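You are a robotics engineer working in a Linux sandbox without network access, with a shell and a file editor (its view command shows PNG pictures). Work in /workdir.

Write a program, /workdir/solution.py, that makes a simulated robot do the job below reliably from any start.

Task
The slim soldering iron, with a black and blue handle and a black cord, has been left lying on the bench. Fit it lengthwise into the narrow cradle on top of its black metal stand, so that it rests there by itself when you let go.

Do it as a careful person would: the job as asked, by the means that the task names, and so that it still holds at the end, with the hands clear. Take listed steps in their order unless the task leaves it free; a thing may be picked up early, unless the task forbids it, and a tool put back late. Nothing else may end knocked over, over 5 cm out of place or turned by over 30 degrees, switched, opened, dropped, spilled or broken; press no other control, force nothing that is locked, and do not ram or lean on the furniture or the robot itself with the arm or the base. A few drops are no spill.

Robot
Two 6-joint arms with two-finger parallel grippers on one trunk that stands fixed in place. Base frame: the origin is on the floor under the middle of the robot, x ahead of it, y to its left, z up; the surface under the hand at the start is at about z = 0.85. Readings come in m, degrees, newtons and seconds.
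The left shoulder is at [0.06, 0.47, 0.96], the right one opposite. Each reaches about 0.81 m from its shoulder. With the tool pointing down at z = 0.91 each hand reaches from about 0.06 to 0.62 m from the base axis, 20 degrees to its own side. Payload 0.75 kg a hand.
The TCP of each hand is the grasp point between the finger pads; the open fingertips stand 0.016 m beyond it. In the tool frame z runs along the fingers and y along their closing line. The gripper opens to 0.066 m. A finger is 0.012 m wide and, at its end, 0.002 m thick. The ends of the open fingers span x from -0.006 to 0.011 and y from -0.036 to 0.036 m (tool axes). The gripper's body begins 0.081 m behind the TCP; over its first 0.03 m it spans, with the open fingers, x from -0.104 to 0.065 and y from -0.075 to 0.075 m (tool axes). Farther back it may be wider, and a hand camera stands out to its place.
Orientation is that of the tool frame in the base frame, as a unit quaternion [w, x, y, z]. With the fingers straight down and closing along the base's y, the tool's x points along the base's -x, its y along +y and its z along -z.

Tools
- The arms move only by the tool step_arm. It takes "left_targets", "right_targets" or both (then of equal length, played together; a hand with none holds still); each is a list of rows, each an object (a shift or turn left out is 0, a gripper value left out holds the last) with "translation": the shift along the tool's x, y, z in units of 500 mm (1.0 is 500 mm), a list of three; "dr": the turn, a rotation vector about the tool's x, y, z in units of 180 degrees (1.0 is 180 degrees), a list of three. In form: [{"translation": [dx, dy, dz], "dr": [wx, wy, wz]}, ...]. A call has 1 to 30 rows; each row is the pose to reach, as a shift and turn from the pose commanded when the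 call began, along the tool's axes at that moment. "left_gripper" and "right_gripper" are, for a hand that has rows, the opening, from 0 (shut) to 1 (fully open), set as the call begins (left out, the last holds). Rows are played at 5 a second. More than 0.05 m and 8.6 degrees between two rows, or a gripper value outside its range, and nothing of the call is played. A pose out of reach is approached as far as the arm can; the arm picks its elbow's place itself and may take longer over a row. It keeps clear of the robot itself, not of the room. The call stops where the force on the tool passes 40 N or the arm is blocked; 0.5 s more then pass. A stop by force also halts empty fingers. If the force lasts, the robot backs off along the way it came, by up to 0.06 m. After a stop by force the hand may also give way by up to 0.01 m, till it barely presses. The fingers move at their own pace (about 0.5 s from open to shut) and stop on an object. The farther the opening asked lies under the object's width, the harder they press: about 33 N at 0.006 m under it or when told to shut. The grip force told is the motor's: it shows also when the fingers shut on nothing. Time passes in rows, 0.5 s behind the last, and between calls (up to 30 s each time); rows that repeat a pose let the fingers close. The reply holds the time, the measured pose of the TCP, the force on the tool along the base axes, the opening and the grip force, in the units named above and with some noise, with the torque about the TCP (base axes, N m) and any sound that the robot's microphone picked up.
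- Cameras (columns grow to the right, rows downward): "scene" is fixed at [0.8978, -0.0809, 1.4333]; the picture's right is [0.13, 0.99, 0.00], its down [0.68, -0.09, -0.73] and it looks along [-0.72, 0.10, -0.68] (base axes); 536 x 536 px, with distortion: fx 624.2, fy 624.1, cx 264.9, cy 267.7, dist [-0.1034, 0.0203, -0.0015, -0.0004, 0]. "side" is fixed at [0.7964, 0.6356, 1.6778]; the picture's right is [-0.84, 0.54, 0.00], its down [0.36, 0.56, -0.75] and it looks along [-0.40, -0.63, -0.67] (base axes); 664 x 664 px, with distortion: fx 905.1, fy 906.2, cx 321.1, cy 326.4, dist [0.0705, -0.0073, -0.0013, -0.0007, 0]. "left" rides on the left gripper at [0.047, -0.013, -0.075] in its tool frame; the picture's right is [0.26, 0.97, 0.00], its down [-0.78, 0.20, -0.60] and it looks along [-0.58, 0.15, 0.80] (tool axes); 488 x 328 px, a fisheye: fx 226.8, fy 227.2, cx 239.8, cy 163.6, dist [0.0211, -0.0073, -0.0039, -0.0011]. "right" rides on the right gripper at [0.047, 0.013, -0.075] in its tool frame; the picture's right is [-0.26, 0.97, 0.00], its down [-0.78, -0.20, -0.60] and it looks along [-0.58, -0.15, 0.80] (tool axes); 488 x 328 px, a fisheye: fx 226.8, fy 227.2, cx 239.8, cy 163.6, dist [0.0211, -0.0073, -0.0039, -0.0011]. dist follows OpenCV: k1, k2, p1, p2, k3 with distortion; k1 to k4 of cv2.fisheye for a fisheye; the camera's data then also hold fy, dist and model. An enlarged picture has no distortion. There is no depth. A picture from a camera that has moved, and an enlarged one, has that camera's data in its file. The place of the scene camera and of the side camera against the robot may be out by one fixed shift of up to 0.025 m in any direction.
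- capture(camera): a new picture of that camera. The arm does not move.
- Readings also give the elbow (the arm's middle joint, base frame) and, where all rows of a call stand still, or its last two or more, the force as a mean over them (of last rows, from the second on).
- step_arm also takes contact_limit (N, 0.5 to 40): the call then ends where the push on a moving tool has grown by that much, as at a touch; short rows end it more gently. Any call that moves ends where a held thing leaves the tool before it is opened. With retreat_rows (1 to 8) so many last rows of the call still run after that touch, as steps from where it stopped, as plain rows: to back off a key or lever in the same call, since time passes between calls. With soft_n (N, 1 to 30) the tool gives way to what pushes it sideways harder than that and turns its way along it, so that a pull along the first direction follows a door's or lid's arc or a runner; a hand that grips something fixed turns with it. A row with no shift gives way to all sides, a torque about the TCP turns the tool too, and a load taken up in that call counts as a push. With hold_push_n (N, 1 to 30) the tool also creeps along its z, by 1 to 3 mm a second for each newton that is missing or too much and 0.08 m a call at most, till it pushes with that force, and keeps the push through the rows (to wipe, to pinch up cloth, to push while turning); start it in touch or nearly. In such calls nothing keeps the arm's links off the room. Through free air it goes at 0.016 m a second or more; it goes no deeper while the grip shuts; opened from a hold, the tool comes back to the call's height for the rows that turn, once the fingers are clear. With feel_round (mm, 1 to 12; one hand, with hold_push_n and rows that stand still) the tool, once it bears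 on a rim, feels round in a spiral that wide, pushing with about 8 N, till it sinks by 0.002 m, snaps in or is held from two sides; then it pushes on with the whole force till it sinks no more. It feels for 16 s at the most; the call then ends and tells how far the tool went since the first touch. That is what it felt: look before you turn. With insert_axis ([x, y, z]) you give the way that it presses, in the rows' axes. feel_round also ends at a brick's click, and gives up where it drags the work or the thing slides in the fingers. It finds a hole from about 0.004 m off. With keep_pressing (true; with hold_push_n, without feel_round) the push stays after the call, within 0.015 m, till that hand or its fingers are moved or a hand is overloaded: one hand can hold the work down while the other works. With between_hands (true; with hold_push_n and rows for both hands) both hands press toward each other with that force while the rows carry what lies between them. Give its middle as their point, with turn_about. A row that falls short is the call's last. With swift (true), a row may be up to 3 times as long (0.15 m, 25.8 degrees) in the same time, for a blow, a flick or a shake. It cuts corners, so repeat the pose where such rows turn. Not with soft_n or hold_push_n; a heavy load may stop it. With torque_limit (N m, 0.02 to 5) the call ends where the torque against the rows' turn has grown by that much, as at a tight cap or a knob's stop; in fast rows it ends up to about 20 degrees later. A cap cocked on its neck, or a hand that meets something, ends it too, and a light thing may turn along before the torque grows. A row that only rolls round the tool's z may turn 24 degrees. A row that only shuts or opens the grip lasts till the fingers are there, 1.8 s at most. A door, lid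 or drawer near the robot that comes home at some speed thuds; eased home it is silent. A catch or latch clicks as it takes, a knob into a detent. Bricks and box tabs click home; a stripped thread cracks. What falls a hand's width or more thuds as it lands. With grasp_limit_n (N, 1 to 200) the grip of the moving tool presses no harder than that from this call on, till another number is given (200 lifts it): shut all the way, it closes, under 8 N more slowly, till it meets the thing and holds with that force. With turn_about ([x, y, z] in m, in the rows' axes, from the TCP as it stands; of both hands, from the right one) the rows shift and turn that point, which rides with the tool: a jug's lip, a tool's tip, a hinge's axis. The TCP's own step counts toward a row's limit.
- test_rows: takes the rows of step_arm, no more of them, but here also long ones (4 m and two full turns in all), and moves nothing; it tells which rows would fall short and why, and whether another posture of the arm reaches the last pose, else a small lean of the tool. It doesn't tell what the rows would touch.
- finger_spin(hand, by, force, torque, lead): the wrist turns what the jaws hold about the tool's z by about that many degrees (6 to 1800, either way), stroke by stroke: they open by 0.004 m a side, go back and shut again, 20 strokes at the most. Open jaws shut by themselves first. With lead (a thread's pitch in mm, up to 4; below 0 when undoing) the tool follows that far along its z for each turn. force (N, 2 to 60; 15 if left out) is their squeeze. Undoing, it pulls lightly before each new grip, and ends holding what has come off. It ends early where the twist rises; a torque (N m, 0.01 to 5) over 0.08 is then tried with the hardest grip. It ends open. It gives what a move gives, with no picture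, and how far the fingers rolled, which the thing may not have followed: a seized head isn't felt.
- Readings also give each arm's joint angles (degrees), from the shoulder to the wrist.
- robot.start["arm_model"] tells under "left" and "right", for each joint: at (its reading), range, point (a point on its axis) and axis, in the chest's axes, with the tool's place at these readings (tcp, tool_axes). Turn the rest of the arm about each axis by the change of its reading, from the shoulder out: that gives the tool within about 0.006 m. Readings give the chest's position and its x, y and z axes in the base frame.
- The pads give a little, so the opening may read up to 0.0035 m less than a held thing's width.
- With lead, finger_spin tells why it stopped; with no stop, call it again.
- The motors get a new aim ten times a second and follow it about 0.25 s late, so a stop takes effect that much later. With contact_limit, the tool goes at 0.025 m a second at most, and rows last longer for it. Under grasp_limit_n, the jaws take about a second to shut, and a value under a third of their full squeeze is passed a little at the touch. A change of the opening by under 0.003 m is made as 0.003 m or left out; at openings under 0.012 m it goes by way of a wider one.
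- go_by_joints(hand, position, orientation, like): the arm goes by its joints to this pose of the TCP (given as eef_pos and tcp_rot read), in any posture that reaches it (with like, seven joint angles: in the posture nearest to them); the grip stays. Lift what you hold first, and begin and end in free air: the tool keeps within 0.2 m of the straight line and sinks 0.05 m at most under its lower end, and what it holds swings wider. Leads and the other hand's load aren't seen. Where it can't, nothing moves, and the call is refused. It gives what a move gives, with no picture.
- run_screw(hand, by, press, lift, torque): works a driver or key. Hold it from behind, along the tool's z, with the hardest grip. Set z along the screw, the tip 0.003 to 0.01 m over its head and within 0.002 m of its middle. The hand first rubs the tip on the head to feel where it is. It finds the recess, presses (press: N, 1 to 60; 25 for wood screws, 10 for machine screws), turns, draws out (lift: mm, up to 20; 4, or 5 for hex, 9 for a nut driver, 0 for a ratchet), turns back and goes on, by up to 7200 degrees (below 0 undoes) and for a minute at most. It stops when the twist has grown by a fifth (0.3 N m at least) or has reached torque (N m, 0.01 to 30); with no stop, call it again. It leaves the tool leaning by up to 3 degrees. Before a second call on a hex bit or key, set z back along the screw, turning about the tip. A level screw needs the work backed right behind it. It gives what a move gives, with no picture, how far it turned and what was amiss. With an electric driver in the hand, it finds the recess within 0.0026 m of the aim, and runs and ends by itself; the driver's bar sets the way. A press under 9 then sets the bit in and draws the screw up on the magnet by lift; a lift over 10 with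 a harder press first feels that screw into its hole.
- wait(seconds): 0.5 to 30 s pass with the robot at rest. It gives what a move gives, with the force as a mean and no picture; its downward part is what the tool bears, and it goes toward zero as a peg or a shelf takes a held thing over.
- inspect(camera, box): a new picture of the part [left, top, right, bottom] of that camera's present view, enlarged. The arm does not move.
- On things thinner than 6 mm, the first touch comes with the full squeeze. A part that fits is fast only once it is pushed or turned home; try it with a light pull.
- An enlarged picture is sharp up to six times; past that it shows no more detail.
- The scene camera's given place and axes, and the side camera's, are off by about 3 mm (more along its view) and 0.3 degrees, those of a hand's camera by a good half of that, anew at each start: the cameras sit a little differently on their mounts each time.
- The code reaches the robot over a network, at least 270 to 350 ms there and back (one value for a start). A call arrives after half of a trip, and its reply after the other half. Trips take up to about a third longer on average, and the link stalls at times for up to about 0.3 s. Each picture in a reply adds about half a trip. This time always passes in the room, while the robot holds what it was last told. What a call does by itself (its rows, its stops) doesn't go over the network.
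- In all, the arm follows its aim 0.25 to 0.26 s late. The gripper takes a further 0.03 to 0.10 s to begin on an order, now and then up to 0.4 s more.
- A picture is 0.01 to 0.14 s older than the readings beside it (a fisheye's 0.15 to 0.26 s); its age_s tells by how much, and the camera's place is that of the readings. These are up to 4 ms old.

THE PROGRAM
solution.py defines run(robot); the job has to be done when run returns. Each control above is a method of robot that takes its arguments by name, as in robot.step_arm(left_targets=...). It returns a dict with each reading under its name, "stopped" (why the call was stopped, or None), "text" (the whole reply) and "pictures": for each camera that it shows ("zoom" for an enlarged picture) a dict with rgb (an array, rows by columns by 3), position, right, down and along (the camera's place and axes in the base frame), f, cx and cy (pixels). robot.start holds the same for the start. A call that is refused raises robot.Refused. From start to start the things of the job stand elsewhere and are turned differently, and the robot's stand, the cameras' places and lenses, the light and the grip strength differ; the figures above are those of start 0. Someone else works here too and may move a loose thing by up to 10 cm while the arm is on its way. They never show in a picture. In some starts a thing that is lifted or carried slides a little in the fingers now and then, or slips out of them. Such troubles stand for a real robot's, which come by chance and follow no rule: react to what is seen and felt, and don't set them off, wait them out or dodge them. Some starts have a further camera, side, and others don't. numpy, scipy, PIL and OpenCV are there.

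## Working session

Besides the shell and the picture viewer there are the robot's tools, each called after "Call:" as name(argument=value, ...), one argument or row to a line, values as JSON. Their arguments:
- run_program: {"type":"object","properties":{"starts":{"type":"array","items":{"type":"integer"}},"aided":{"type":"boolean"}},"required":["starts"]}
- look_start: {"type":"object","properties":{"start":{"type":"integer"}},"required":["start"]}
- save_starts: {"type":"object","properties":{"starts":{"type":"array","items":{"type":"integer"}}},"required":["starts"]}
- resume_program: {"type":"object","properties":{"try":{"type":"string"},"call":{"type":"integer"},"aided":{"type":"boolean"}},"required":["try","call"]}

Start 0 reads:
time_s: 0.0
left_eef_pos: [0.3308, 0.1265, 1.0491]
left_tcp_rot: [-0.003, 0.0, 1.0, 0.004]
left_ft_force: [-0.1, -0.6, 0.2]
left_wrist_torque: [0.08, 0.04, -0.01]
left_gripper_width: 0.066
left_grasp_force: 0.0
left_joint angles: [51.7, 16.1, 0.0, 70.6, 0.0, 94.0, 51.7]
left_elbow: [0.1471, 0.3599, 1.232]
right_eef_pos: [0.2621, -0.1241, 1.0886]
right_tcp_rot: [-0.002, -0.001, 1.0, -0.005]
right_ft_force: [0.8, 0.8, 0.1]
right_wrist_torque: [-0.03, 0.05, -0.01]
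right_gripper_width: 0.066
right_grasp_force: 0.0
right_joint angles: [59.7, 9.0, 0.0, 73.1, -0.1, 98.5, 59.6]
right_elbow: [0.113, -0.3789, 1.247]
chest position: [-0.0001, -0.0, 0.96]
chest axes: [[1.0, 0.0, 0.0], [0.0, 1.0, 0.0], [0.0, 0.0, 1.0]]
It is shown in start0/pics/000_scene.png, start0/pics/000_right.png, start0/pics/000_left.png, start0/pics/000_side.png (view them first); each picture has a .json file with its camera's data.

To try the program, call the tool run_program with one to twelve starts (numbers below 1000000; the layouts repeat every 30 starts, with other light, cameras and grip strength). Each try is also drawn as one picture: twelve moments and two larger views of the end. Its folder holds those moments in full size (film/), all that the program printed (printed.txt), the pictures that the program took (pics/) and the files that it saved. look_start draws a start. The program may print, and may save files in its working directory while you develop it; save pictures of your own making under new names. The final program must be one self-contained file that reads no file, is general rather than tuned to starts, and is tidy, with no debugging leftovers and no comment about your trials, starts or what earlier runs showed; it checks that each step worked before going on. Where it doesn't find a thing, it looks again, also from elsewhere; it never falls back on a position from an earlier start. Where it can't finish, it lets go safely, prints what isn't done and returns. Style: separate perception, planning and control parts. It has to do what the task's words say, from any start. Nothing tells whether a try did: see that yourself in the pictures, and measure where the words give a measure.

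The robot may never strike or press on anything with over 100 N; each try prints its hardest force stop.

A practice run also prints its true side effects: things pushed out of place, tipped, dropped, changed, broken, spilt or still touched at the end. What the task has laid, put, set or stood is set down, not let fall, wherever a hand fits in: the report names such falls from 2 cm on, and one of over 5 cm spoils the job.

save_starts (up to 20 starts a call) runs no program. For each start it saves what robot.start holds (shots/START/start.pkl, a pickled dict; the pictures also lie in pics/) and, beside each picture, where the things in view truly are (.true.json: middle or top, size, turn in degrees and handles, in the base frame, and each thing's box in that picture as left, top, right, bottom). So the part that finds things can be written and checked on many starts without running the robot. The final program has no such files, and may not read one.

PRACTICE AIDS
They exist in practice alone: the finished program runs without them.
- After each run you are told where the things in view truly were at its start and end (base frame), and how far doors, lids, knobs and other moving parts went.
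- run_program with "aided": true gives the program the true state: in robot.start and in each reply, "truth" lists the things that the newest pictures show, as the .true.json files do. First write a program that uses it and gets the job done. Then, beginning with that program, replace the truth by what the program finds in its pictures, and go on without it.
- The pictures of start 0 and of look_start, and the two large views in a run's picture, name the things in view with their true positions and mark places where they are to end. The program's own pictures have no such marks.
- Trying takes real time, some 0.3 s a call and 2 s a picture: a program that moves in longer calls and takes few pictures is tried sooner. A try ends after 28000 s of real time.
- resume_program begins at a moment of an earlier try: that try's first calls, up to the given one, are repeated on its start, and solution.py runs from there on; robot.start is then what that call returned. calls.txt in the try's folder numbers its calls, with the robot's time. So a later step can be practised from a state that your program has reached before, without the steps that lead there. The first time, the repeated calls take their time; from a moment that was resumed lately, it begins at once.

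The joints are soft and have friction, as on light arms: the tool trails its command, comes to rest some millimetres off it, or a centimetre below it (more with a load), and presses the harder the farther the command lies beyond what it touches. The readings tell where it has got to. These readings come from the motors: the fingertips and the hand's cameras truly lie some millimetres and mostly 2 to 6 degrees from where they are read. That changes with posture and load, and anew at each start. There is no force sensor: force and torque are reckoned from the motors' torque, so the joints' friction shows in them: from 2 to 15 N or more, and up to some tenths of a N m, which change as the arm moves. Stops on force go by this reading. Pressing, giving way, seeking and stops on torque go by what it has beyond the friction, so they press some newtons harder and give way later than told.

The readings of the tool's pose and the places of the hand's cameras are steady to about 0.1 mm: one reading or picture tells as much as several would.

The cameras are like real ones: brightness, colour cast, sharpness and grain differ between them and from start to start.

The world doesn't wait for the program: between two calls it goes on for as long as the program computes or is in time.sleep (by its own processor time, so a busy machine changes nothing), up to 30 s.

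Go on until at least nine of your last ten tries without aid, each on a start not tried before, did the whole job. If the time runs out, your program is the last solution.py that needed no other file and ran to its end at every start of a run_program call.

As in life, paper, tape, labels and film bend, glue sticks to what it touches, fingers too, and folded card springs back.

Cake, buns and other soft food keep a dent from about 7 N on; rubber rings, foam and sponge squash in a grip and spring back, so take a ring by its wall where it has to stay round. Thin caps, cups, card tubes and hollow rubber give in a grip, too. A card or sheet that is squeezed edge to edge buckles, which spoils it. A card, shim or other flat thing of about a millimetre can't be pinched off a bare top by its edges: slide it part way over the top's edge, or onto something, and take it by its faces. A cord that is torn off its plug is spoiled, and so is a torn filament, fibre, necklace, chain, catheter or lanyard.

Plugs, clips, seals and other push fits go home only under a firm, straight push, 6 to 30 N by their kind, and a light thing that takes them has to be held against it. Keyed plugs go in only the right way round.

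```bash
cd /workdir; ls -laR . | head -50; cat start0/pics/*.json; nproc; free -g; python3 -c "import cv2, scipy, numpy; print(cv2.__version__, scipy.__version__, numpy.__version__)"; pip list 2>/dev/null
```

```text
.:
total 16
drwxr-xr-x  4 agent agent 4096 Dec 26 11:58 .
drwxr-xr-x 22 root  root  4096 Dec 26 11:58 ..
drwxr-xr-x  2 agent agent 4096 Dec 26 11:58 pics
drwxr-xr-x  3 agent agent 4096 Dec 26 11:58 start0

./pics:
total 8
drwxr-xr-x 2 agent agent 4096 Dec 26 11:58 .
drwxr-xr-x 4 agent agent 4096 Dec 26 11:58 ..

./start0:
total 12
drwxr-xr-x 3 agent agent 4096 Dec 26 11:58 .
drwxr-xr-x 4 agent agent 4096 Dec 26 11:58 ..
drwxr-xr-x 2 agent agent 4096 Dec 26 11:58 pics

./start0/pics:
total 1464
drwxr-xr-x 2 agent agent   4096 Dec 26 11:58 .
drwxr-xr-x 3 agent agent   4096 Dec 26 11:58 ..
-rw-r--r-- 1 agent agent    274 Jan  1  1970 000_left.json
-rw-r--r-- 1 agent agent 232903 Jan  1  1970 000_left.png
-rw-r--r-- 1 agent agent    279 Jan  1  1970 000_right.json
-rw-r--r-- 1 agent agent 241534 Jan  1  1970 000_right.png
-rw-r--r-- 1 agent agent    278 Jan  1  1970 000_scene.json
-rw-r--r-- 1 agent agent 378040 Jan  1  1970 000_scene.png
-rw-r--r-- 1 agent agent    278 Jan  1  1970 000_side.json
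-rw-r--r-- 1 agent agent 616642 Jan  1  1970 000_side.png
{"position": [0.2847, 0.1135, 1.1247], "right": [-0.2547, 0.967, 0.0109], "down": [0.7805, 0.199, 0.5926], "along": [0.5709, 0.1594, -0.8054], "f": 226.8, "cx": 239.8, "cy": 163.6, "fy": 227.2, "dist": [0.0211, -0.0073, -0.0039, -0.0011], "model": "fisheye", "age_s": 0.177}{"position": [0.2155, -0.1105, 1.1642], "right": [0.2547, 0.9669, -0.0105], "down": [0.7784, -0.1986, 0.5954], "along": [0.5736, -0.1598, -0.8033], "f": 226.8, "cx": 239.8, "cy": 163.6, "fy": 227.2, "dist": [0.0211, -0.0073, -0.0039, -0.0011], "model": "fisheye", "age_s": 0.211}{"position": [0.8978, -0.0809, 1.4333], "right": [0.1328, 0.9911, 0.0], "down": [0.6762, -0.0906, -0.7312], "along": [-0.7247, 0.0971, -0.6822], "f": 624.2, "cx": 264.9, "cy": 267.7, "fy": 624.1, "dist": [-0.1034, 0.0203, -0.0015, -0.0004, 0], "model": "radial", "age_s": 0.065}{"position": [0.7964, 0.6356, 1.6778], "right": [-0.8443, 0.5359, 0.0], "down": [0.3569, 0.5624, -0.7459], "along": [-0.3997, -0.6298, -0.6661], "f": 905.1, "cx": 321.1, "cy": 326.4, "fy": 906.2, "dist": [0.0705, -0.0073, -0.0013, -0.0007, 0], "model": "radial", "age_s": 0.058}2
               total        used        free      shared  buff/cache   available
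Mem:               3           0           3           0           0           3
Swap:              0           0           0
4.12.0 1.16.1 2.3.5
```

View /workdir/start0/pics/000_scene.png

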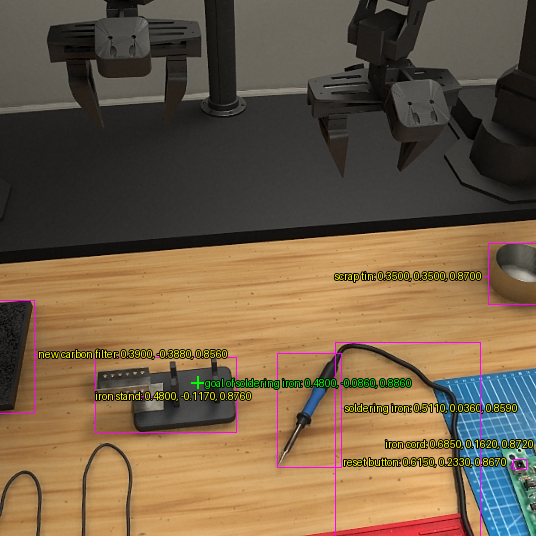

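View /workdir/start0/pics/000_right.png

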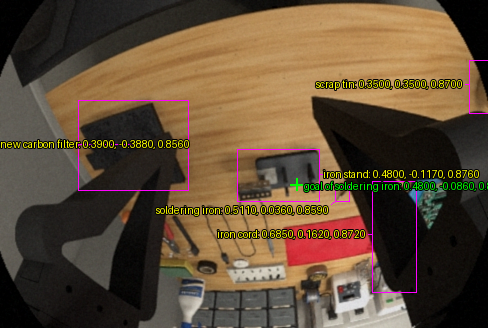

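View /workdir/start0/pics/000_left.png

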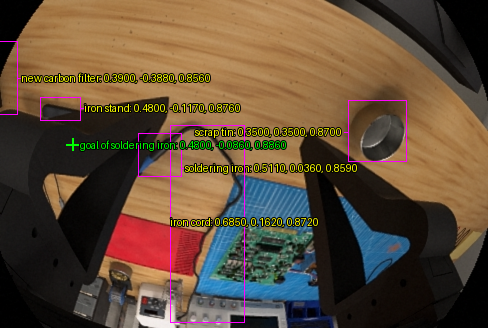

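View /workdir/start0/pics/000_side.png

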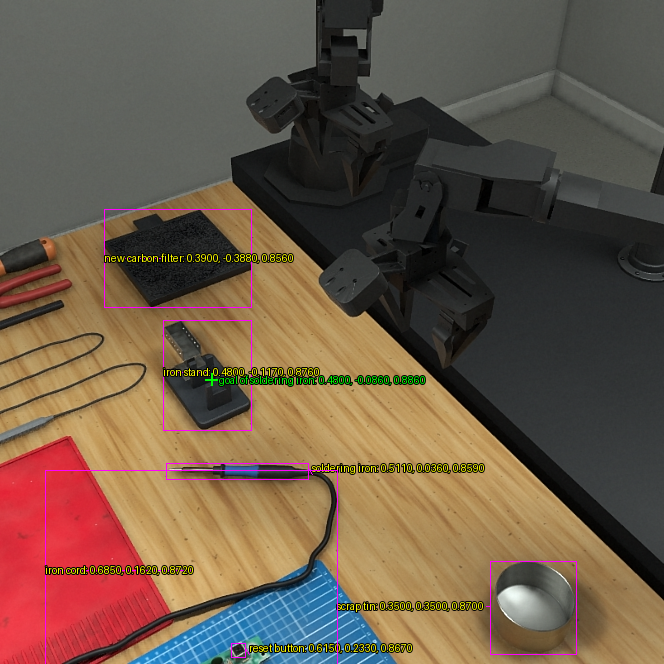

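Call:
save_starts(
  starts=[0,1,2,3,4,5,6,7,8,9,10,11,12,13,14,15,16,17,18,19],
)

```text
shots/0: start.pkl, pics/000_scene.true.json, pics/000_right.true.json, pics/000_left.true.json, pics/000_side.true.json
shots/1: start.pkl, pics/000_scene.true.json, pics/000_right.true.json, pics/000_left.true.json, pics/000_side.true.json
shots/2: start.pkl, pics/000_scene.true.json, pics/000_right.true.json, pics/000_left.true.json, pics/000_side.true.json
shots/3: start.pkl, pics/000_scene.true.json, pics/000_right.true.json, pics/000_left.true.json, pics/000_side.true.json
shots/4: start.pkl, pics/000_scene.true.json, pics/000_right.true.json, pics/000_left.true.json, pics/000_side.true.json
shots/5: start.pkl, pics/000_scene.true.json, pics/000_right.true.json, pics/000_left.true.json, pics/000_side.true.json
shots/6: start.pkl, pics/000_scene.true.json, pics/000_right.true.json, pics/000_left.true.json, pics/000_side.true.json
shots/7: start.pkl, pics/000_scene.true.json, pics/000_right.true.json, pics/000_left.true.json, pics/000_side.true.json
shots/8: start.pkl, pics/000_scene.true.json, pics/000_right.true.json, pics/000_left.true.json, pics/000_side.true.json
shots/9: start.pkl, pics/000_scene.true.json, pics/000_right.true.json, pics/000_left.true.json, pics/000_side.true.json
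shots/10: start.pkl, pics/000_scene.true.json, pics/000_right.true.json, pics/000_left.true.json, pics/000_side.true.json
shots/11: start.pkl, pics/000_scene.true.json, pics/000_right.true.json, pics/000_left.true.json, pics/000_side.true.json
shots/12: start.pkl, pics/000_scene.true.json, pics/000_right.true.json, pics/000_left.true.json, pics/000_side.true.json
shots/13: start.pkl, pics/000_scene.true.json, pics/000_right.true.json, pics/000_left.true.json, pics/000_side.true.json
shots/14: start.pkl, pics/000_scene.true.json, pics/000_right.true.json, pics/000_left.true.json, pics/000_side.true.json
shots/15: start.pkl, pics/000_scene.true.json, pics/000_right.true.json, pics/000_left.true.json, pics/000_side.true.json
shots/16: start.pkl, pics/000_scene.true.json, pics/000_right.true.json, pics/000_left.true.json, pics/000_side.true.json
shots/17: start.pkl, pics/000_scene.true.json, pics/000_right.true.json, pics/000_left.true.json, pics/000_side.true.json
shots/18: start.pkl, pics/000_scene.true.json, pics/000_right.true.json, pics/000_left.true.json, pics/000_side.true.json
shots/19: start.pkl, pics/000_scene.true.json, pics/000_right.true.json, pics/000_left.true.json, pics/000_side.true.json
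```

```bash
cd /workdir; ls shots/0 shots/0/pics shots/1/pics; cat shots/0/pics/000_scene.true.json; echo; python3 -c "
import pickle
d=pickle.load(open('shots/0/start.pkl','rb'))
for k,v in d.items():
    if k=='pictures':
        for c,p in v.items(): print(c,{a:(b if a!='rgb' else b.shape) for a,b in p.items()})
    else: print(k,repr(v))
"
```

```text
shots/0:
pics
start.pkl

shots/0/pics:
000_left.json
000_left.png
000_left.true.json
000_right.json
000_right.png
000_right.true.json
000_scene.json
000_scene.png
000_scene.true.json
000_side.json
000_side.png
000_side.true.json

shots/1/pics:
000_left.json
000_left.png
000_left.true.json
000_right.json
000_right.png
000_right.true.json
000_scene.json
000_scene.png
000_scene.true.json
000_side.json
000_side.png
000_side.true.json
{"time_s": 0.0, "things": [{"name": "soldering iron", "centre": [0.511, 0.036, 0.859], "size": [0.162, 0.017, 0.017], "yaw": -34.0, "tilt": 2, "foot_top_z": [0.85, 0.868], "box": [277, 353, 341, 467]}, {"name": "iron cradle", "top": [0.48, -0.086, 0.886], "size": [0.1, 0.018], "yaw": -90.0}, {"name": "scrap tin", "centre": [0.35, 0.35, 0.87], "size": [0.076, 0.076, 0.04], "yaw": -90.0, "tilt": 0, "foot_top_z": [0.85, 0.89], "box": [488, 243, 544, 304]}, {"name": "iron stand", "centre": [0.48, -0.117, 0.876], "size": [0.143, 0.072, 0.053], "yaw": -90.0, "tilt": 0, "foot_top_z": [0.85, 0.903], "box": [95, 357, 236, 432]}, {"name": "reset button", "centre": [0.615, 0.233, 0.867], "handles": [[0.615, 0.233, 0.873]], "moves": "slides", "axis": [0.0, 0.0, -1.0], "now": -0.0, "shut_open": [0.0, 0.002], "box": [513, 459, 526, 469]}, {"name": "new carbon filter", "centre": [0.39, -0.388, 0.856], "size": [0.16, 0.012, 0.196], "yaw": 0.0, "tilt": 90, "foot_top_z": [0.85, 0.862], "box": [-14, 300, 34, 413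]}, {"name": "iron cord", "centre": [0.685, 0.162, 0.872], "corners": [[0.985, 0.152, 0.938], [0.985, 0.152, 0.938], [0.44, 0.131, 0.853], [0.439, 0.086, 0.859]], "top_z": 0.938, "box": [335, 342, 480, 546]}]}
stopped None
text 'time_s: 0.0\nleft_eef_pos: [0.3308, 0.1265, 1.0491]\nleft_tcp_rot: [-0.003, 0.0, 1.0, 0.004]\nleft_ft_force: [-0.1, -0.6, 0.2]\nleft_wrist_torque: [0.08, 0.04, -0.01]\nleft_gripper_width: 0.066\nleft_grasp_force: 0.0\nleft_joint angles: [51.7, 16.1, 0.0, 70.6, 0.0, 94.0, 51.7]\nleft_elbow: [0.1471, 0.3599, 1.232]\nright_eef_pos: [0.2621, -0.1241, 1.0886]\nright_tcp_rot: [-0.002, -0.001, 1.0, -0.005]\nright_ft_force: [0.8, 0.8, 0.1]\nright_wrist_torque: [-0.03, 0.05, -0.01]\nright_gripper_width: 0.066\nright_grasp_force: 0.0\nright_joint angles: [59.7, 9.0, 0.0, 73.1, -0.1, 98.5, 59.6]\nright_elbow: [0.113, -0.3789, 1.247]\nchest position: [-0.0001, -0.0, 0.96]\nchest axes: [[1.0, 0.0, 0.0], [0.0, 1.0, 0.0], [0.0, 0.0, 1.0]]'
time_s 0.0
left_eef_pos [0.3308, 0.1265, 1.0491]
left_tcp_rot [-0.003, 0.0, 1.0, 0.004]
left_ft_force [-0.1, -0.6, 0.2]
left_wrist_torque [0.08, 0.04, -0.01]
left_gripper_width 0.066
left_grasp_force 0.0
left_joint angles [51.7, 16.1, 0.0, 70.6, 0.0, 94.0, 51.7]
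left_elbow [0.1471, 0.3599, 1.232]
right_eef_pos [0.2621, -0.1241, 1.0886]
right_tcp_rot [-0.002, -0.001, 1.0, -0.005]
right_ft_force [0.8, 0.8, 0.1]
right_wrist_torque [-0.03, 0.05, -0.01]
right_gripper_width 0.066
right_grasp_force 0.0
right_joint angles [59.7, 9.0, 0.0, 73.1, -0.1, 98.5, 59.6]
right_elbow [0.113, -0.3789, 1.247]
chest position [-0.0001, -0.0, 0.96]
chest axes [[1.0, 0.0, 0.0], [0.0, 1.0, 0.0], [0.0, 0.0, 1.0]]
scene {'position': array([ 0.8978, -0.0809,  1.4333]), 'right': array([0.1328, 0.9911, 0.    ]), 'down': array([ 0.6762, -0.0906, -0.7312]), 'along': array([-0.7247,  0.0971, -0.6822]), 'f': 624.2, 'cx': 264.9, 'cy': 267.7, 'fy': 624.1, 'dist': array([-0.1034,  0.0203, -0.0015, -0.0004,  0.    ]), 'model': 'radial', 'age_s': 0.065, 'rgb': (536, 536, 3)}
right {'position': array([ 0.2155, -0.1105,  1.1642]), 'right': array([ 0.2547,  0.9669, -0.0105]), 'down': array([ 0.7784, -0.1986,  0.5954]), 'along': array([ 0.5736, -0.1598, -0.8033]), 'f': 226.8, 'cx': 239.8, 'cy': 163.6, 'fy': 227.2, 'dist': array([ 0.0211, -0.0073, -0.0039, -0.0011]), 'model': 'fisheye', 'age_s': 0.211, 'rgb': (328, 488, 3)}
left {'position': array([0.2847, 0.1135, 1.1247]), 'right': array([-0.2547,  0.967 ,  0.0109]), 'down': array([0.7805, 0.199 , 0.5926]), 'along': array([ 0.5709,  0.1594, -0.8054]), 'f': 226.8, 'cx': 239.8, 'cy': 163.6, 'fy': 227.2, 'dist': array([ 0.0211, -0.0073, -0.0039, -0.0011]), 'model': 'fisheye', 'age_s': 0.177, 'rgb': (328, 488, 3)}
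side {'position': array([0.7964, 0.6356, 1.6778]), 'right': array([-0.8443,  0.5359,  0.    ]), 'down': array([ 0.3569,  0.5624, -0.7459]), 'along': array([-0.3997, -0.6298, -0.6661]), 'f': 905.1, 'cx': 321.1, 'cy': 326.4, 'fy': 906.2, 'dist': array([ 0.0705, -0.0073, -0.0013, -0.0007,  0.    ]), 'model': 'radial', 'age_s': 0.058, 'rgb': (664, 664, 3)}
arm_model {'left': {'at': [51.74, 16.1, 0.0, 70.64, 0.04, 93.97, 51.66], 'range': [[-175.0, 175.0], [-104.0, 70.0], [0.0, 0.0], [2.0, 178.0], [-175.0, 175.0], [-105.0, 126.0], [-175.0, 175.0]], 'point': [[0.06, 0.47, -0.048], [0.06, 0.47, 0.0], [0.06, 0.47, 0.0], [0.1469, 0.3598, 0.2717], [0.2706, 0.203, 0.2831], [0.3324, 0.1246, 0.2888], [0.3316, 0.1256, 0.1841]], 'axis': [[0.0, 0.0, -1.0], [0.7852, 0.6193, 0.0], [0.0, 0.0, 0.0], [0.7852, 0.6193, 0.0], [-0.6183, 0.7839, -0.0569], [0.7852, 0.6193, -0.0006], [0.0082, -0.0094, 0.9999]], 'slides': [False, False, False, False, False, False, False], 'tcp': [0.3309, 0.1265, 0.0891], 'tool_axes': [[-1.0, 0.0006, 0.0074], [0.0007, 1.0, 0.0094], [-0.0074, 0.0094, -0.9999]]}, 'right': {'at': [59.73, 8.97, 0.0, 73.12, -0.05, 98.51, 59.57], 'range': [[-175.0, 175.0], [-104.0, 70.0], [0.0, 0.0], [2.0, 178.0], [-175.0, 175.0], [-105.0, 126.0], [-175.0, 175.0]], 'point': [[0.06, -0.47, -0.0481], [0.06, -0.47, 0.0], [0.06, -0.47, 0.0], [0.1132, -0.3788, 0.287], [0.2131, -0.2077, 0.3146], [0.263, -0.1222, 0.3283], [0.2625, -0.1232, 0.2236]], 'axis': [[0.0, 0.0, 1.0], [-0.8637, 0.504, 0.0], [0.0, 0.0, 0.0], [-0.8637, 0.504, 0.0], [0.4992, 0.8555, 0.1376], [-0.8636, 0.5041, -0.0009], [-0.0045, -0.0096, -0.9999]], 'slides': [False, False, False, False, False, False, False], 'tcp': [0.2622, -0.1241, 0.1286], 'tool_axes': [[-1.0, -0.0019, 0.0037], [-0.002, 1.0, -0.0096], [-0.0037, -0.0096, -0.9999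]]}}
```

Call:
save_starts(
  starts=[20,21,22,23,24,25,26,27,28,29],
)

```text
shots/20: start.pkl, pics/000_scene.true.json, pics/000_right.true.json, pics/000_left.true.json, pics/000_side.true.json
shots/21: start.pkl, pics/000_scene.true.json, pics/000_right.true.json, pics/000_left.true.json, pics/000_side.true.json
shots/22: start.pkl, pics/000_scene.true.json, pics/000_right.true.json, pics/000_left.true.json, pics/000_side.true.json
shots/23: start.pkl, pics/000_scene.true.json, pics/000_right.true.json, pics/000_left.true.json, pics/000_side.true.json
shots/24: start.pkl, pics/000_scene.true.json, pics/000_right.true.json, pics/000_left.true.json, pics/000_side.true.json
shots/25: start.pkl, pics/000_scene.true.json, pics/000_right.true.json, pics/000_left.true.json, pics/000_side.true.json
shots/26: start.pkl, pics/000_scene.true.json, pics/000_right.true.json, pics/000_left.true.json, pics/000_side.true.json
shots/27: start.pkl, pics/000_scene.true.json, pics/000_right.true.json, pics/000_left.true.json, pics/000_side.true.json
shots/28: start.pkl, pics/000_scene.true.json, pics/000_right.true.json, pics/000_left.true.json, pics/000_side.true.json
shots/29: start.pkl, pics/000_scene.true.json, pics/000_right.true.json, pics/000_left.true.json, pics/000_side.true.json
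```

```bash
cd /workdir; cat > tools_list.py <<'E'
import pickle,json,glob,numpy as np,cv2,os
for s in range(30):
    if not os.path.exists(f'shots/{s}'): continue
    d=pickle.load(open(f'shots/{s}/start.pkl','rb'))
    T={}
    for f in glob.glob(f'shots/{s}/pics/*.true.json'):
        for t in json.load(open(f))['things']: T[t['name']]=t
    i=T.get('soldering iron');c=T.get('iron cradle');st=T.get('iron stand')
    print(s,list(d['pictures']),'iron',i and (i['centre'],i['yaw'],i['size']),'cradle',c and (c['top'],c['yaw'],c['size']),st and st['size'], [k for k in T if k not in('soldering iron','iron cradle','iron stand','iron cord')])
    p=d['pictures']['scene']
    print('    ',p['position'],p['along'],p['f'],p['rgb'].shape,d['left_eef_pos'],d['right_eef_pos'],d['chest position'])
E
python3 tools_list.py
```

```text
0 ['scene', 'right', 'left', 'side'] iron ([0.511, 0.036, 0.859], -34.0, [0.162, 0.017, 0.017]) cradle ([0.48, -0.086, 0.886], -90.0, [0.1, 0.018]) [0.143, 0.072, 0.053] ['scrap tin', 'reset button', 'new carbon filter']
     [ 0.8978 -0.0809  1.4333] [-0.7247  0.0971 -0.6822] 624.2 (536, 536, 3) [0.3308, 0.1265, 1.0491] [0.2621, -0.1241, 1.0886] [-0.0001, -0.0, 0.96]
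1 ['scene', 'right', 'left', 'side'] iron ([0.628, 0.104, 0.859], -51.0, [0.162, 0.017, 0.017]) cradle ([0.53, -0.036, 0.886], -90.0, [0.1, 0.018]) [0.143, 0.072, 0.053] ['scrap tin', 'new carbon filter', 'reset button', 'board power switch']
     [ 0.4326 -0.4473  1.4843] [ 0.0271  0.7196 -0.6939] 645.7 (536, 536, 3) [0.3533, 0.2243, 1.063] [0.2749, -0.0936, 1.0942] [0.0, -0.0001, 0.9602]
2 ['scene', 'right', 'left', 'side'] iron ([0.558, -0.062, 0.859], -102.0, [0.162, 0.017, 0.017]) cradle ([0.48, -0.086, 0.886], -90.0, [0.1, 0.018]) [0.143, 0.072, 0.053] ['scrap tin', 'new carbon filter', 'probe cable', 'flux brush']
     [ 0.8859 -0.2601  1.432 ] [-0.6836  0.2621 -0.6811] 635.0 (536, 536, 3) [0.3382, 0.1052, 1.0178] [0.3086, -0.1729, 1.0815] [0.0, -0.0001, 0.96]
3 ['scene', 'right', 'left', 'side'] iron ([0.515, 0.051, 0.858], 142.0, [0.162, 0.017, 0.017]) cradle ([0.48, -0.136, 0.886], -90.0, [0.1, 0.018]) [0.143, 0.072, 0.053] ['scrap tin', 'reset button', 'new carbon filter', 'board power switch', 'pulled capacitor', 'probe cable', 'circuit board']
     [0.8727 0.1891 1.4135] [-0.688  -0.3164 -0.6532] 639.3 (536, 536, 3) [0.3325, 0.1221, 1.0177] [0.3063, -0.1771, 1.0857] [0.0002, -0.0001, 0.9601]
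4 ['scene', 'right', 'left', 'side'] iron ([0.534, 0.024, 0.859], -174.0, [0.162, 0.017, 0.017]) cradle ([0.48, -0.086, 0.886], -90.0, [0.1, 0.018]) [0.143, 0.072, 0.053] ['scrap tin', 'new carbon filter', 'reset button', 'probe cable', 'board power switch', 'oscilloscope probe', 'pulled capacitor', 'flux brush', 'pliers']
     [0.7776 0.2319 1.5184] [-0.5177 -0.3598 -0.7762] 637.6 (536, 536, 3) [0.3331, 0.1213, 1.0178] [0.3242, -0.1425, 1.0185] [0.0001, -0.0, 0.9601]
5 ['scene', 'right', 'left', 'side'] iron ([0.553, 0.089, 0.859], -122.0, [0.162, 0.017, 0.017]) cradle ([0.48, -0.086, 0.886], -90.0, [0.1, 0.018]) [0.143, 0.072, 0.053] ['new carbon filter', 'meter lead', 'scrap tin', 'probe cable']
     [1.0053 0.4243 1.6557] [-0.6655 -0.125  -0.7358] 400.5 (536, 536, 3) [0.323, 0.7237, 1.088] [0.2777, -0.0839, 1.0744] [0.0002, 0.0, 0.96]
6 ['scene', 'right', 'left', 'side'] iron ([0.553, 0.086, 0.859], 136.0, [0.162, 0.017, 0.017]) cradle ([0.48, -0.086, 0.886], -90.0, [0.1, 0.018]) [0.143, 0.072, 0.053] ['new carbon filter', 'scrap tin', 'meter lead', 'pulled capacitor', 'meter probe']
     [0.9895 0.5926 1.6577] [-0.6815 -0.2972 -0.6687] 428.1 (536, 536, 3) [0.3316, 0.7146, 1.079] [0.2692, -0.108, 1.0916] [-0.0002, -0.0001, 0.9601]
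7 ['scene', 'right', 'left', 'side'] iron ([0.449, 0.029, 0.859], -135.0, [0.162, 0.017, 0.017]) cradle ([0.48, -0.136, 0.886], -90.0, [0.1, 0.018]) [0.143, 0.072, 0.053] ['scrap tin', 'new carbon filter', 'reset button', 'probe cable']
     [ 0.7143 -0.4314  1.4012] [-0.5139  0.5746 -0.637 ] 621.8 (536, 536, 3) [0.2679, 0.1111, 1.078] [0.3122, -0.1675, 1.1012] [0.0002, 0.0001, 0.96]
8 ['scene', 'right', 'left', 'side'] iron ([0.514, 0.014, 0.859], -145.0, [0.162, 0.017, 0.017]) cradle ([0.53, -0.136, 0.886], -90.0, [0.1, 0.018]) [0.143, 0.072, 0.053] ['scrap tin', 'new carbon filter', 'probe cable']
     [ 0.9453 -0.5865  1.6691] [-0.5138  0.5289 -0.6754] 646.9 (536, 536, 3) [0.2786, 0.0802, 1.0818] [0.321, -0.1493, 1.0627] [0.0, -0.0003, 0.96]
9 ['scene', 'right', 'left', 'side'] iron ([0.59, 0.036, 0.858], 50.0, [0.162, 0.017, 0.017]) cradle ([0.53, -0.136, 0.886], -90.0, [0.1, 0.018]) [0.143, 0.072, 0.053] ['scrap tin', 'new carbon filter']
     [ 0.9731 -0.1383  1.4373] [-0.7243  0.1351 -0.6761] 646.9 (536, 536, 3) [0.269, 0.1095, 1.0761] [0.3084, -0.1743, 1.093] [0.0002, 0.0002, 0.9598]
10 ['scene', 'right', 'left', 'side'] iron ([0.447, 0.029, 0.859], -170.0, [0.162, 0.017, 0.017]) cradle ([0.48, -0.136, 0.886], -90.0, [0.1, 0.018]) [0.143, 0.072, 0.053] ['new carbon filter', 'probe cable', 'scrap tin', 'oscilloscope probe', 'flux brush', 'pliers', 'cross screwdriver', 'probe plug', 'reset button', 'solder wick spool', 'soldering mat']
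     [ 0.946  -0.1395  1.343 ] [-0.8399  0.0814 -0.5367] 646.9 (536, 536, 3) [0.2837, 0.0617, 1.0898] [0.414, -0.2406, 1.018] [-0.0, -0.0001, 0.96]
11 ['scene', 'right', 'left', 'side'] iron ([0.606, 0.078, 0.859], 172.0, [0.162, 0.017, 0.017]) cradle ([0.53, -0.136, 0.886], -90.0, [0.1, 0.018]) [0.143, 0.072, 0.053] ['new carbon filter', 'meter lead']
     [0.8778 0.6417 1.759 ] [-0.3735 -0.5965 -0.7104] 646.9 (536, 536, 3) [0.3403, 0.7041, 1.0798] [0.27, -0.1064, 1.0919] [-0.0, -0.0001, 0.9601]
12 ['scene', 'right', 'left', 'side'] iron ([0.53, 0.101, 0.859], 78.0, [0.162, 0.017, 0.017]) cradle ([0.48, -0.036, 0.886], -90.0, [0.1, 0.018]) [0.143, 0.072, 0.053] ['new carbon filter', 'scrap tin', 'probe cable', 'reset button', 'flux brush', 'pliers', 'oscilloscope probe', 'cross screwdriver', 'board power switch']
     [0.7127 0.2745 1.5359] [-0.464  -0.3552 -0.8115] 626.2 (536, 536, 3) [0.327, 0.1364, 1.0407] [0.3278, -0.1328, 1.0181] [0.0001, 0.0001, 0.96]
13 ['scene', 'right', 'left', 'side'] iron ([0.47, 0.027, 0.858], -43.0, [0.162, 0.017, 0.017]) cradle ([0.53, -0.086, 0.886], -90.0, [0.1, 0.018]) [0.143, 0.072, 0.053] ['scrap tin', 'new carbon filter', 'reset button', 'probe cable']
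     [0.8435 0.1493 1.4457] [-0.6822 -0.2603 -0.6832] 646.9 (536, 536, 3) [0.3317, 0.125, 1.0172] [0.317, -0.1585, 1.0532] [-0.0001, 0.0002, 0.96]
14 ['scene', 'right', 'left', 'side'] iron ([0.571, 0.076, 0.859], 71.0, [0.162, 0.017, 0.017]) cradle ([0.48, -0.036, 0.886], -90.0, [0.1, 0.018]) [0.143, 0.072, 0.053] ['new carbon filter', 'probe cable', 'scrap tin', 'pulled capacitor', 'oscilloscope probe', 'flux brush', 'pliers', 'board power switch']
     [ 0.9303 -0.5619  1.6659] [-0.4923  0.617  -0.6139] 646.9 (536, 536, 3) [0.3219, 0.7224, 1.0317] [0.337, -0.1077, 1.0175] [-0.0, -0.0, 0.9601]
15 ['scene', 'right', 'left', 'side'] iron ([0.574, 0.034, 0.859], -84.0, [0.162, 0.017, 0.017]) cradle ([0.48, -0.086, 0.886], -90.0, [0.1, 0.018]) [0.143, 0.072, 0.053] ['new carbon filter', 'scrap tin', 'probe cable', 'reset button']
     [0.8387 0.2509 1.5214] [-0.5891 -0.3207 -0.7417] 646.9 (536, 536, 3) [0.2661, 0.1151, 1.0918] [0.313, -0.1653, 1.0925] [0.0, 0.0001, 0.96]
16 ['scene', 'right', 'left', 'side'] iron ([0.433, -0.029, 0.859], -159.0, [0.162, 0.017, 0.017]) cradle ([0.48, -0.136, 0.886], -90.0, [0.1, 0.018]) [0.143, 0.072, 0.053] ['new carbon filter', 'scrap tin', 'probe cable', 'reset button', 'flux brush', 'pliers', 'oscilloscope probe', 'board power switch', 'cross screwdriver', 'probe plug', 'circuit board', 'cotton swab']
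     [ 0.755  -0.1469  1.5026] [-0.6177  0.0877 -0.7815] 642.1 (536, 536, 3) [0.3374, 0.1068, 1.0172] [0.4002, -0.2638, 1.0386] [-0.0002, -0.0003, 0.9601]
17 ['scene', 'right', 'left', 'side'] iron ([0.647, -0.098, 0.859], 60.0, [0.162, 0.017, 0.017]) cradle ([0.53, -0.136, 0.886], -90.0, [0.1, 0.018]) [0.143, 0.072, 0.053] ['new carbon filter', 'scrap tin', 'probe cable']
     [0.8668 0.2546 1.4779] [-0.575  -0.4625 -0.6749] 612.3 (536, 536, 3) [0.2815, 0.0718, 1.0699] [0.3218, -0.2674, 1.0932] [-0.0001, -0.0001, 0.96]
18 ['scene', 'right', 'left', 'side'] iron ([0.617, 0.03, 0.859], -77.0, [0.162, 0.017, 0.017]) cradle ([0.48, -0.086, 0.886], -90.0, [0.1, 0.018]) [0.143, 0.072, 0.053] ['new carbon filter', 'probe cable', 'scrap tin', 'pulled capacitor', 'meter lead', 'meter probe']
     [0.8005 0.9061 1.5477] [-0.4867 -0.6693 -0.5614] 477.8 (536, 536, 3) [0.3352, 0.7095, 1.0771] [0.3069, -0.1776, 1.0922] [-0.0001, 0.0, 0.9599]
19 ['scene', 'right', 'left', 'side'] iron ([0.511, 0.0, 0.859], 164.0, [0.162, 0.017, 0.017]) cradle ([0.53, -0.136, 0.886], -90.0, [0.1, 0.018]) [0.143, 0.072, 0.053] ['scrap tin', 'new carbon filter', 'probe cable']
     [0.7336 0.3307 1.4248] [-0.4688 -0.5769 -0.6689] 646.9 (536, 536, 3) [0.344, 0.0846, 1.0176] [0.3169, -0.1583, 1.066] [0.0001, -0.0, 0.96]
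20 ['scene', 'right', 'left', 'side'] iron ([0.569, 0.087, 0.859], 132.0, [0.162, 0.017, 0.017]) cradle ([0.48, -0.086, 0.886], -90.0, [0.1, 0.018]) [0.143, 0.072, 0.053] ['scrap tin', 'new carbon filter', 'reset button']
     [ 0.8172 -0.4238  1.428 ] [-0.5522  0.6018 -0.5769] 646.9 (536, 536, 3) [0.2661, 0.1168, 1.1154] [0.2652, -0.118, 1.0917] [0.0, 0.0001, 0.9601]
21 ['scene', 'right', 'left', 'side'] iron ([0.584, -0.098, 0.859], 73.0, [0.162, 0.017, 0.017]) cradle ([0.48, -0.136, 0.886], -90.0, [0.1, 0.018]) [0.143, 0.072, 0.053] ['scrap tin', 'new carbon filter', 'soldering mat', 'probe cable', 'circuit board']
     [ 0.8243 -0.4992  1.3748] [-0.5874  0.5354 -0.6069] 646.9 (536, 536, 3) [0.3517, 0.0424, 1.0165] [0.2874, -0.2072, 1.1102] [0.0002, 0.0, 0.96]
22 ['scene', 'right', 'left', 'side'] iron ([0.464, 0.114, 0.858], -16.0, [0.162, 0.017, 0.017]) cradle ([0.48, -0.086, 0.886], -90.0, [0.1, 0.018]) [0.143, 0.072, 0.053] ['scrap tin', 'new carbon filter', 'reset button']
     [ 0.8135 -0.0917  1.4888] [-0.6644  0.152  -0.7318] 635.7 (536, 536, 3) [0.3133, 0.1655, 1.0821] [0.2615, -0.1265, 1.0908] [0.0001, -0.0, 0.96]
23 ['scene', 'right', 'left', 'side'] iron ([0.497, 0.068, 0.859], 78.0, [0.162, 0.017, 0.017]) cradle ([0.53, -0.086, 0.886], -90.0, [0.1, 0.018]) [0.143, 0.072, 0.053] ['new carbon filter', 'scrap tin', 'probe cable', 'pliers', 'flux brush', 'oscilloscope probe']
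     [ 0.8145 -0.1271  1.5174] [-0.6223  0.1284 -0.7722] 646.9 (536, 536, 3) [0.2619, 0.1254, 1.106] [0.3614, -0.21, 1.0524] [-0.0001, 0.0001, 0.9601]
24 ['scene', 'right', 'left', 'side'] iron ([0.5, 0.146, 0.859], -109.0, [0.162, 0.017, 0.017]) cradle ([0.48, -0.036, 0.886], -90.0, [0.1, 0.018]) [0.143, 0.072, 0.053] ['scrap tin', 'new carbon filter', 'reset button', 'probe cable']
     [ 0.9499 -0.0173  1.3213] [-0.8411  0.1396 -0.5226] 646.9 (536, 536, 3) [0.2873, 0.2071, 1.1207] [0.2848, -0.0544, 1.0861] [-0.0001, 0.0, 0.9601]
25 ['scene', 'right', 'left', 'side'] iron ([0.489, 0.078, 0.859], -81.0, [0.162, 0.017, 0.017]) cradle ([0.48, -0.086, 0.886], -90.0, [0.1, 0.018]) [0.143, 0.072, 0.053] ['scrap tin', 'new carbon filter', 'reset button', 'probe cable', 'oscilloscope probe', 'flux brush']
     [ 0.8857 -0.1108  1.3914] [-0.7681  0.1899 -0.6115] 646.9 (536, 536, 3) [0.3263, 0.1386, 1.0183] [0.3271, -0.1364, 1.0174] [-0.0, 0.0001, 0.9599]
26 ['scene', 'right', 'left', 'side'] iron ([0.576, 0.041, 0.859], 130.0, [0.162, 0.017, 0.017]) cradle ([0.48, -0.086, 0.886], -90.0, [0.1, 0.018]) [0.143, 0.072, 0.053] ['scrap tin', 'new carbon filter', 'reset button']
     [0.8449 0.3197 1.5006] [-0.5935 -0.417  -0.6884] 646.9 (536, 536, 3) [0.2656, 0.1173, 1.0918] [0.2663, -0.1152, 1.1237] [-0.0, -0.0001, 0.96]
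27 ['scene', 'right', 'left', 'side'] iron ([0.434, 0.065, 0.859], 179.0, [0.162, 0.017, 0.017]) cradle ([0.48, -0.036, 0.886], -90.0, [0.1, 0.018]) [0.143, 0.072, 0.053] ['scrap tin', 'new carbon filter', 'probe cable']
     [ 0.6024 -0.3867  1.4284] [-0.3759  0.6017 -0.7047] 646.9 (536, 536, 3) [0.3114, 0.1694, 1.0707] [0.2724, -0.0976, 1.0875] [0.0001, 0.0, 0.9599]
28 ['scene', 'right', 'left', 'side'] iron ([0.565, 0.131, 0.859], -175.0, [0.162, 0.017, 0.017]) cradle ([0.48, -0.086, 0.886], -90.0, [0.1, 0.018]) [0.143, 0.072, 0.053] ['new carbon filter', 'scrap tin', 'meter lead']
     [ 0.7794 -0.2595  1.6526] [-0.4741  0.452  -0.7556] 539.1 (536, 536, 3) [0.3166, 0.73, 1.0788] [0.2721, -0.0998, 1.0917] [0.0001, 0.0001, 0.96]
29 ['scene', 'right', 'left', 'side'] iron ([0.594, 0.079, 0.859], -130.0, [0.162, 0.017, 0.017]) cradle ([0.53, -0.086, 0.886], -90.0, [0.1, 0.018]) [0.143, 0.072, 0.053] ['scrap tin', 'new carbon filter', 'probe cable', 'reset button']
     [ 0.8073 -0.4373  1.3486] [-0.5102  0.6562 -0.5559] 646.9 (536, 536, 3) [0.3142, 0.1645, 1.084] [0.3295, -0.1294, 1.0175] [0.0001, -0.0002, 0.9599]
```

```bash
cd /workdir; mkdir -p view; cat > montage.py <<'E'
import pickle,numpy as np,cv2,sys
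def mont(ims,cols):
    h=max(i.shape[0] for i in ims);w=max(i.shape[1] for i in ims)
    rows=(len(ims)+cols-1)//cols
    M=np.zeros((rows*h,cols*w,3),np.uint8)
    for k,i in enumerate(ims):
        M[(k//cols)*h:(k//cols)*h+i.shape[0],(k%cols)*w:(k%cols)*w+i.shape[1]]=i
    return M
if __name__=='__main__':
  for n,rng in enumerate([range(0,12),range(12,24),range(24,30)]):
    ims=[]
    for s in rng:
        d=pickle.load(open(f'shots/{s}/start.pkl','rb'))
        im=np.ascontiguousarray(d['pictures']['scene']['rgb'][:,:,::-1])
        cv2.putText(im,str(s),(5,25),0,1,(0,255,255),2)
        ims.append(im)
    cv2.imwrite(f'view/scene{n}.jpg',mont(ims,4 if n<2 else 3),[1,92])
E
python3 montage.py
```

```text
(no output)
```

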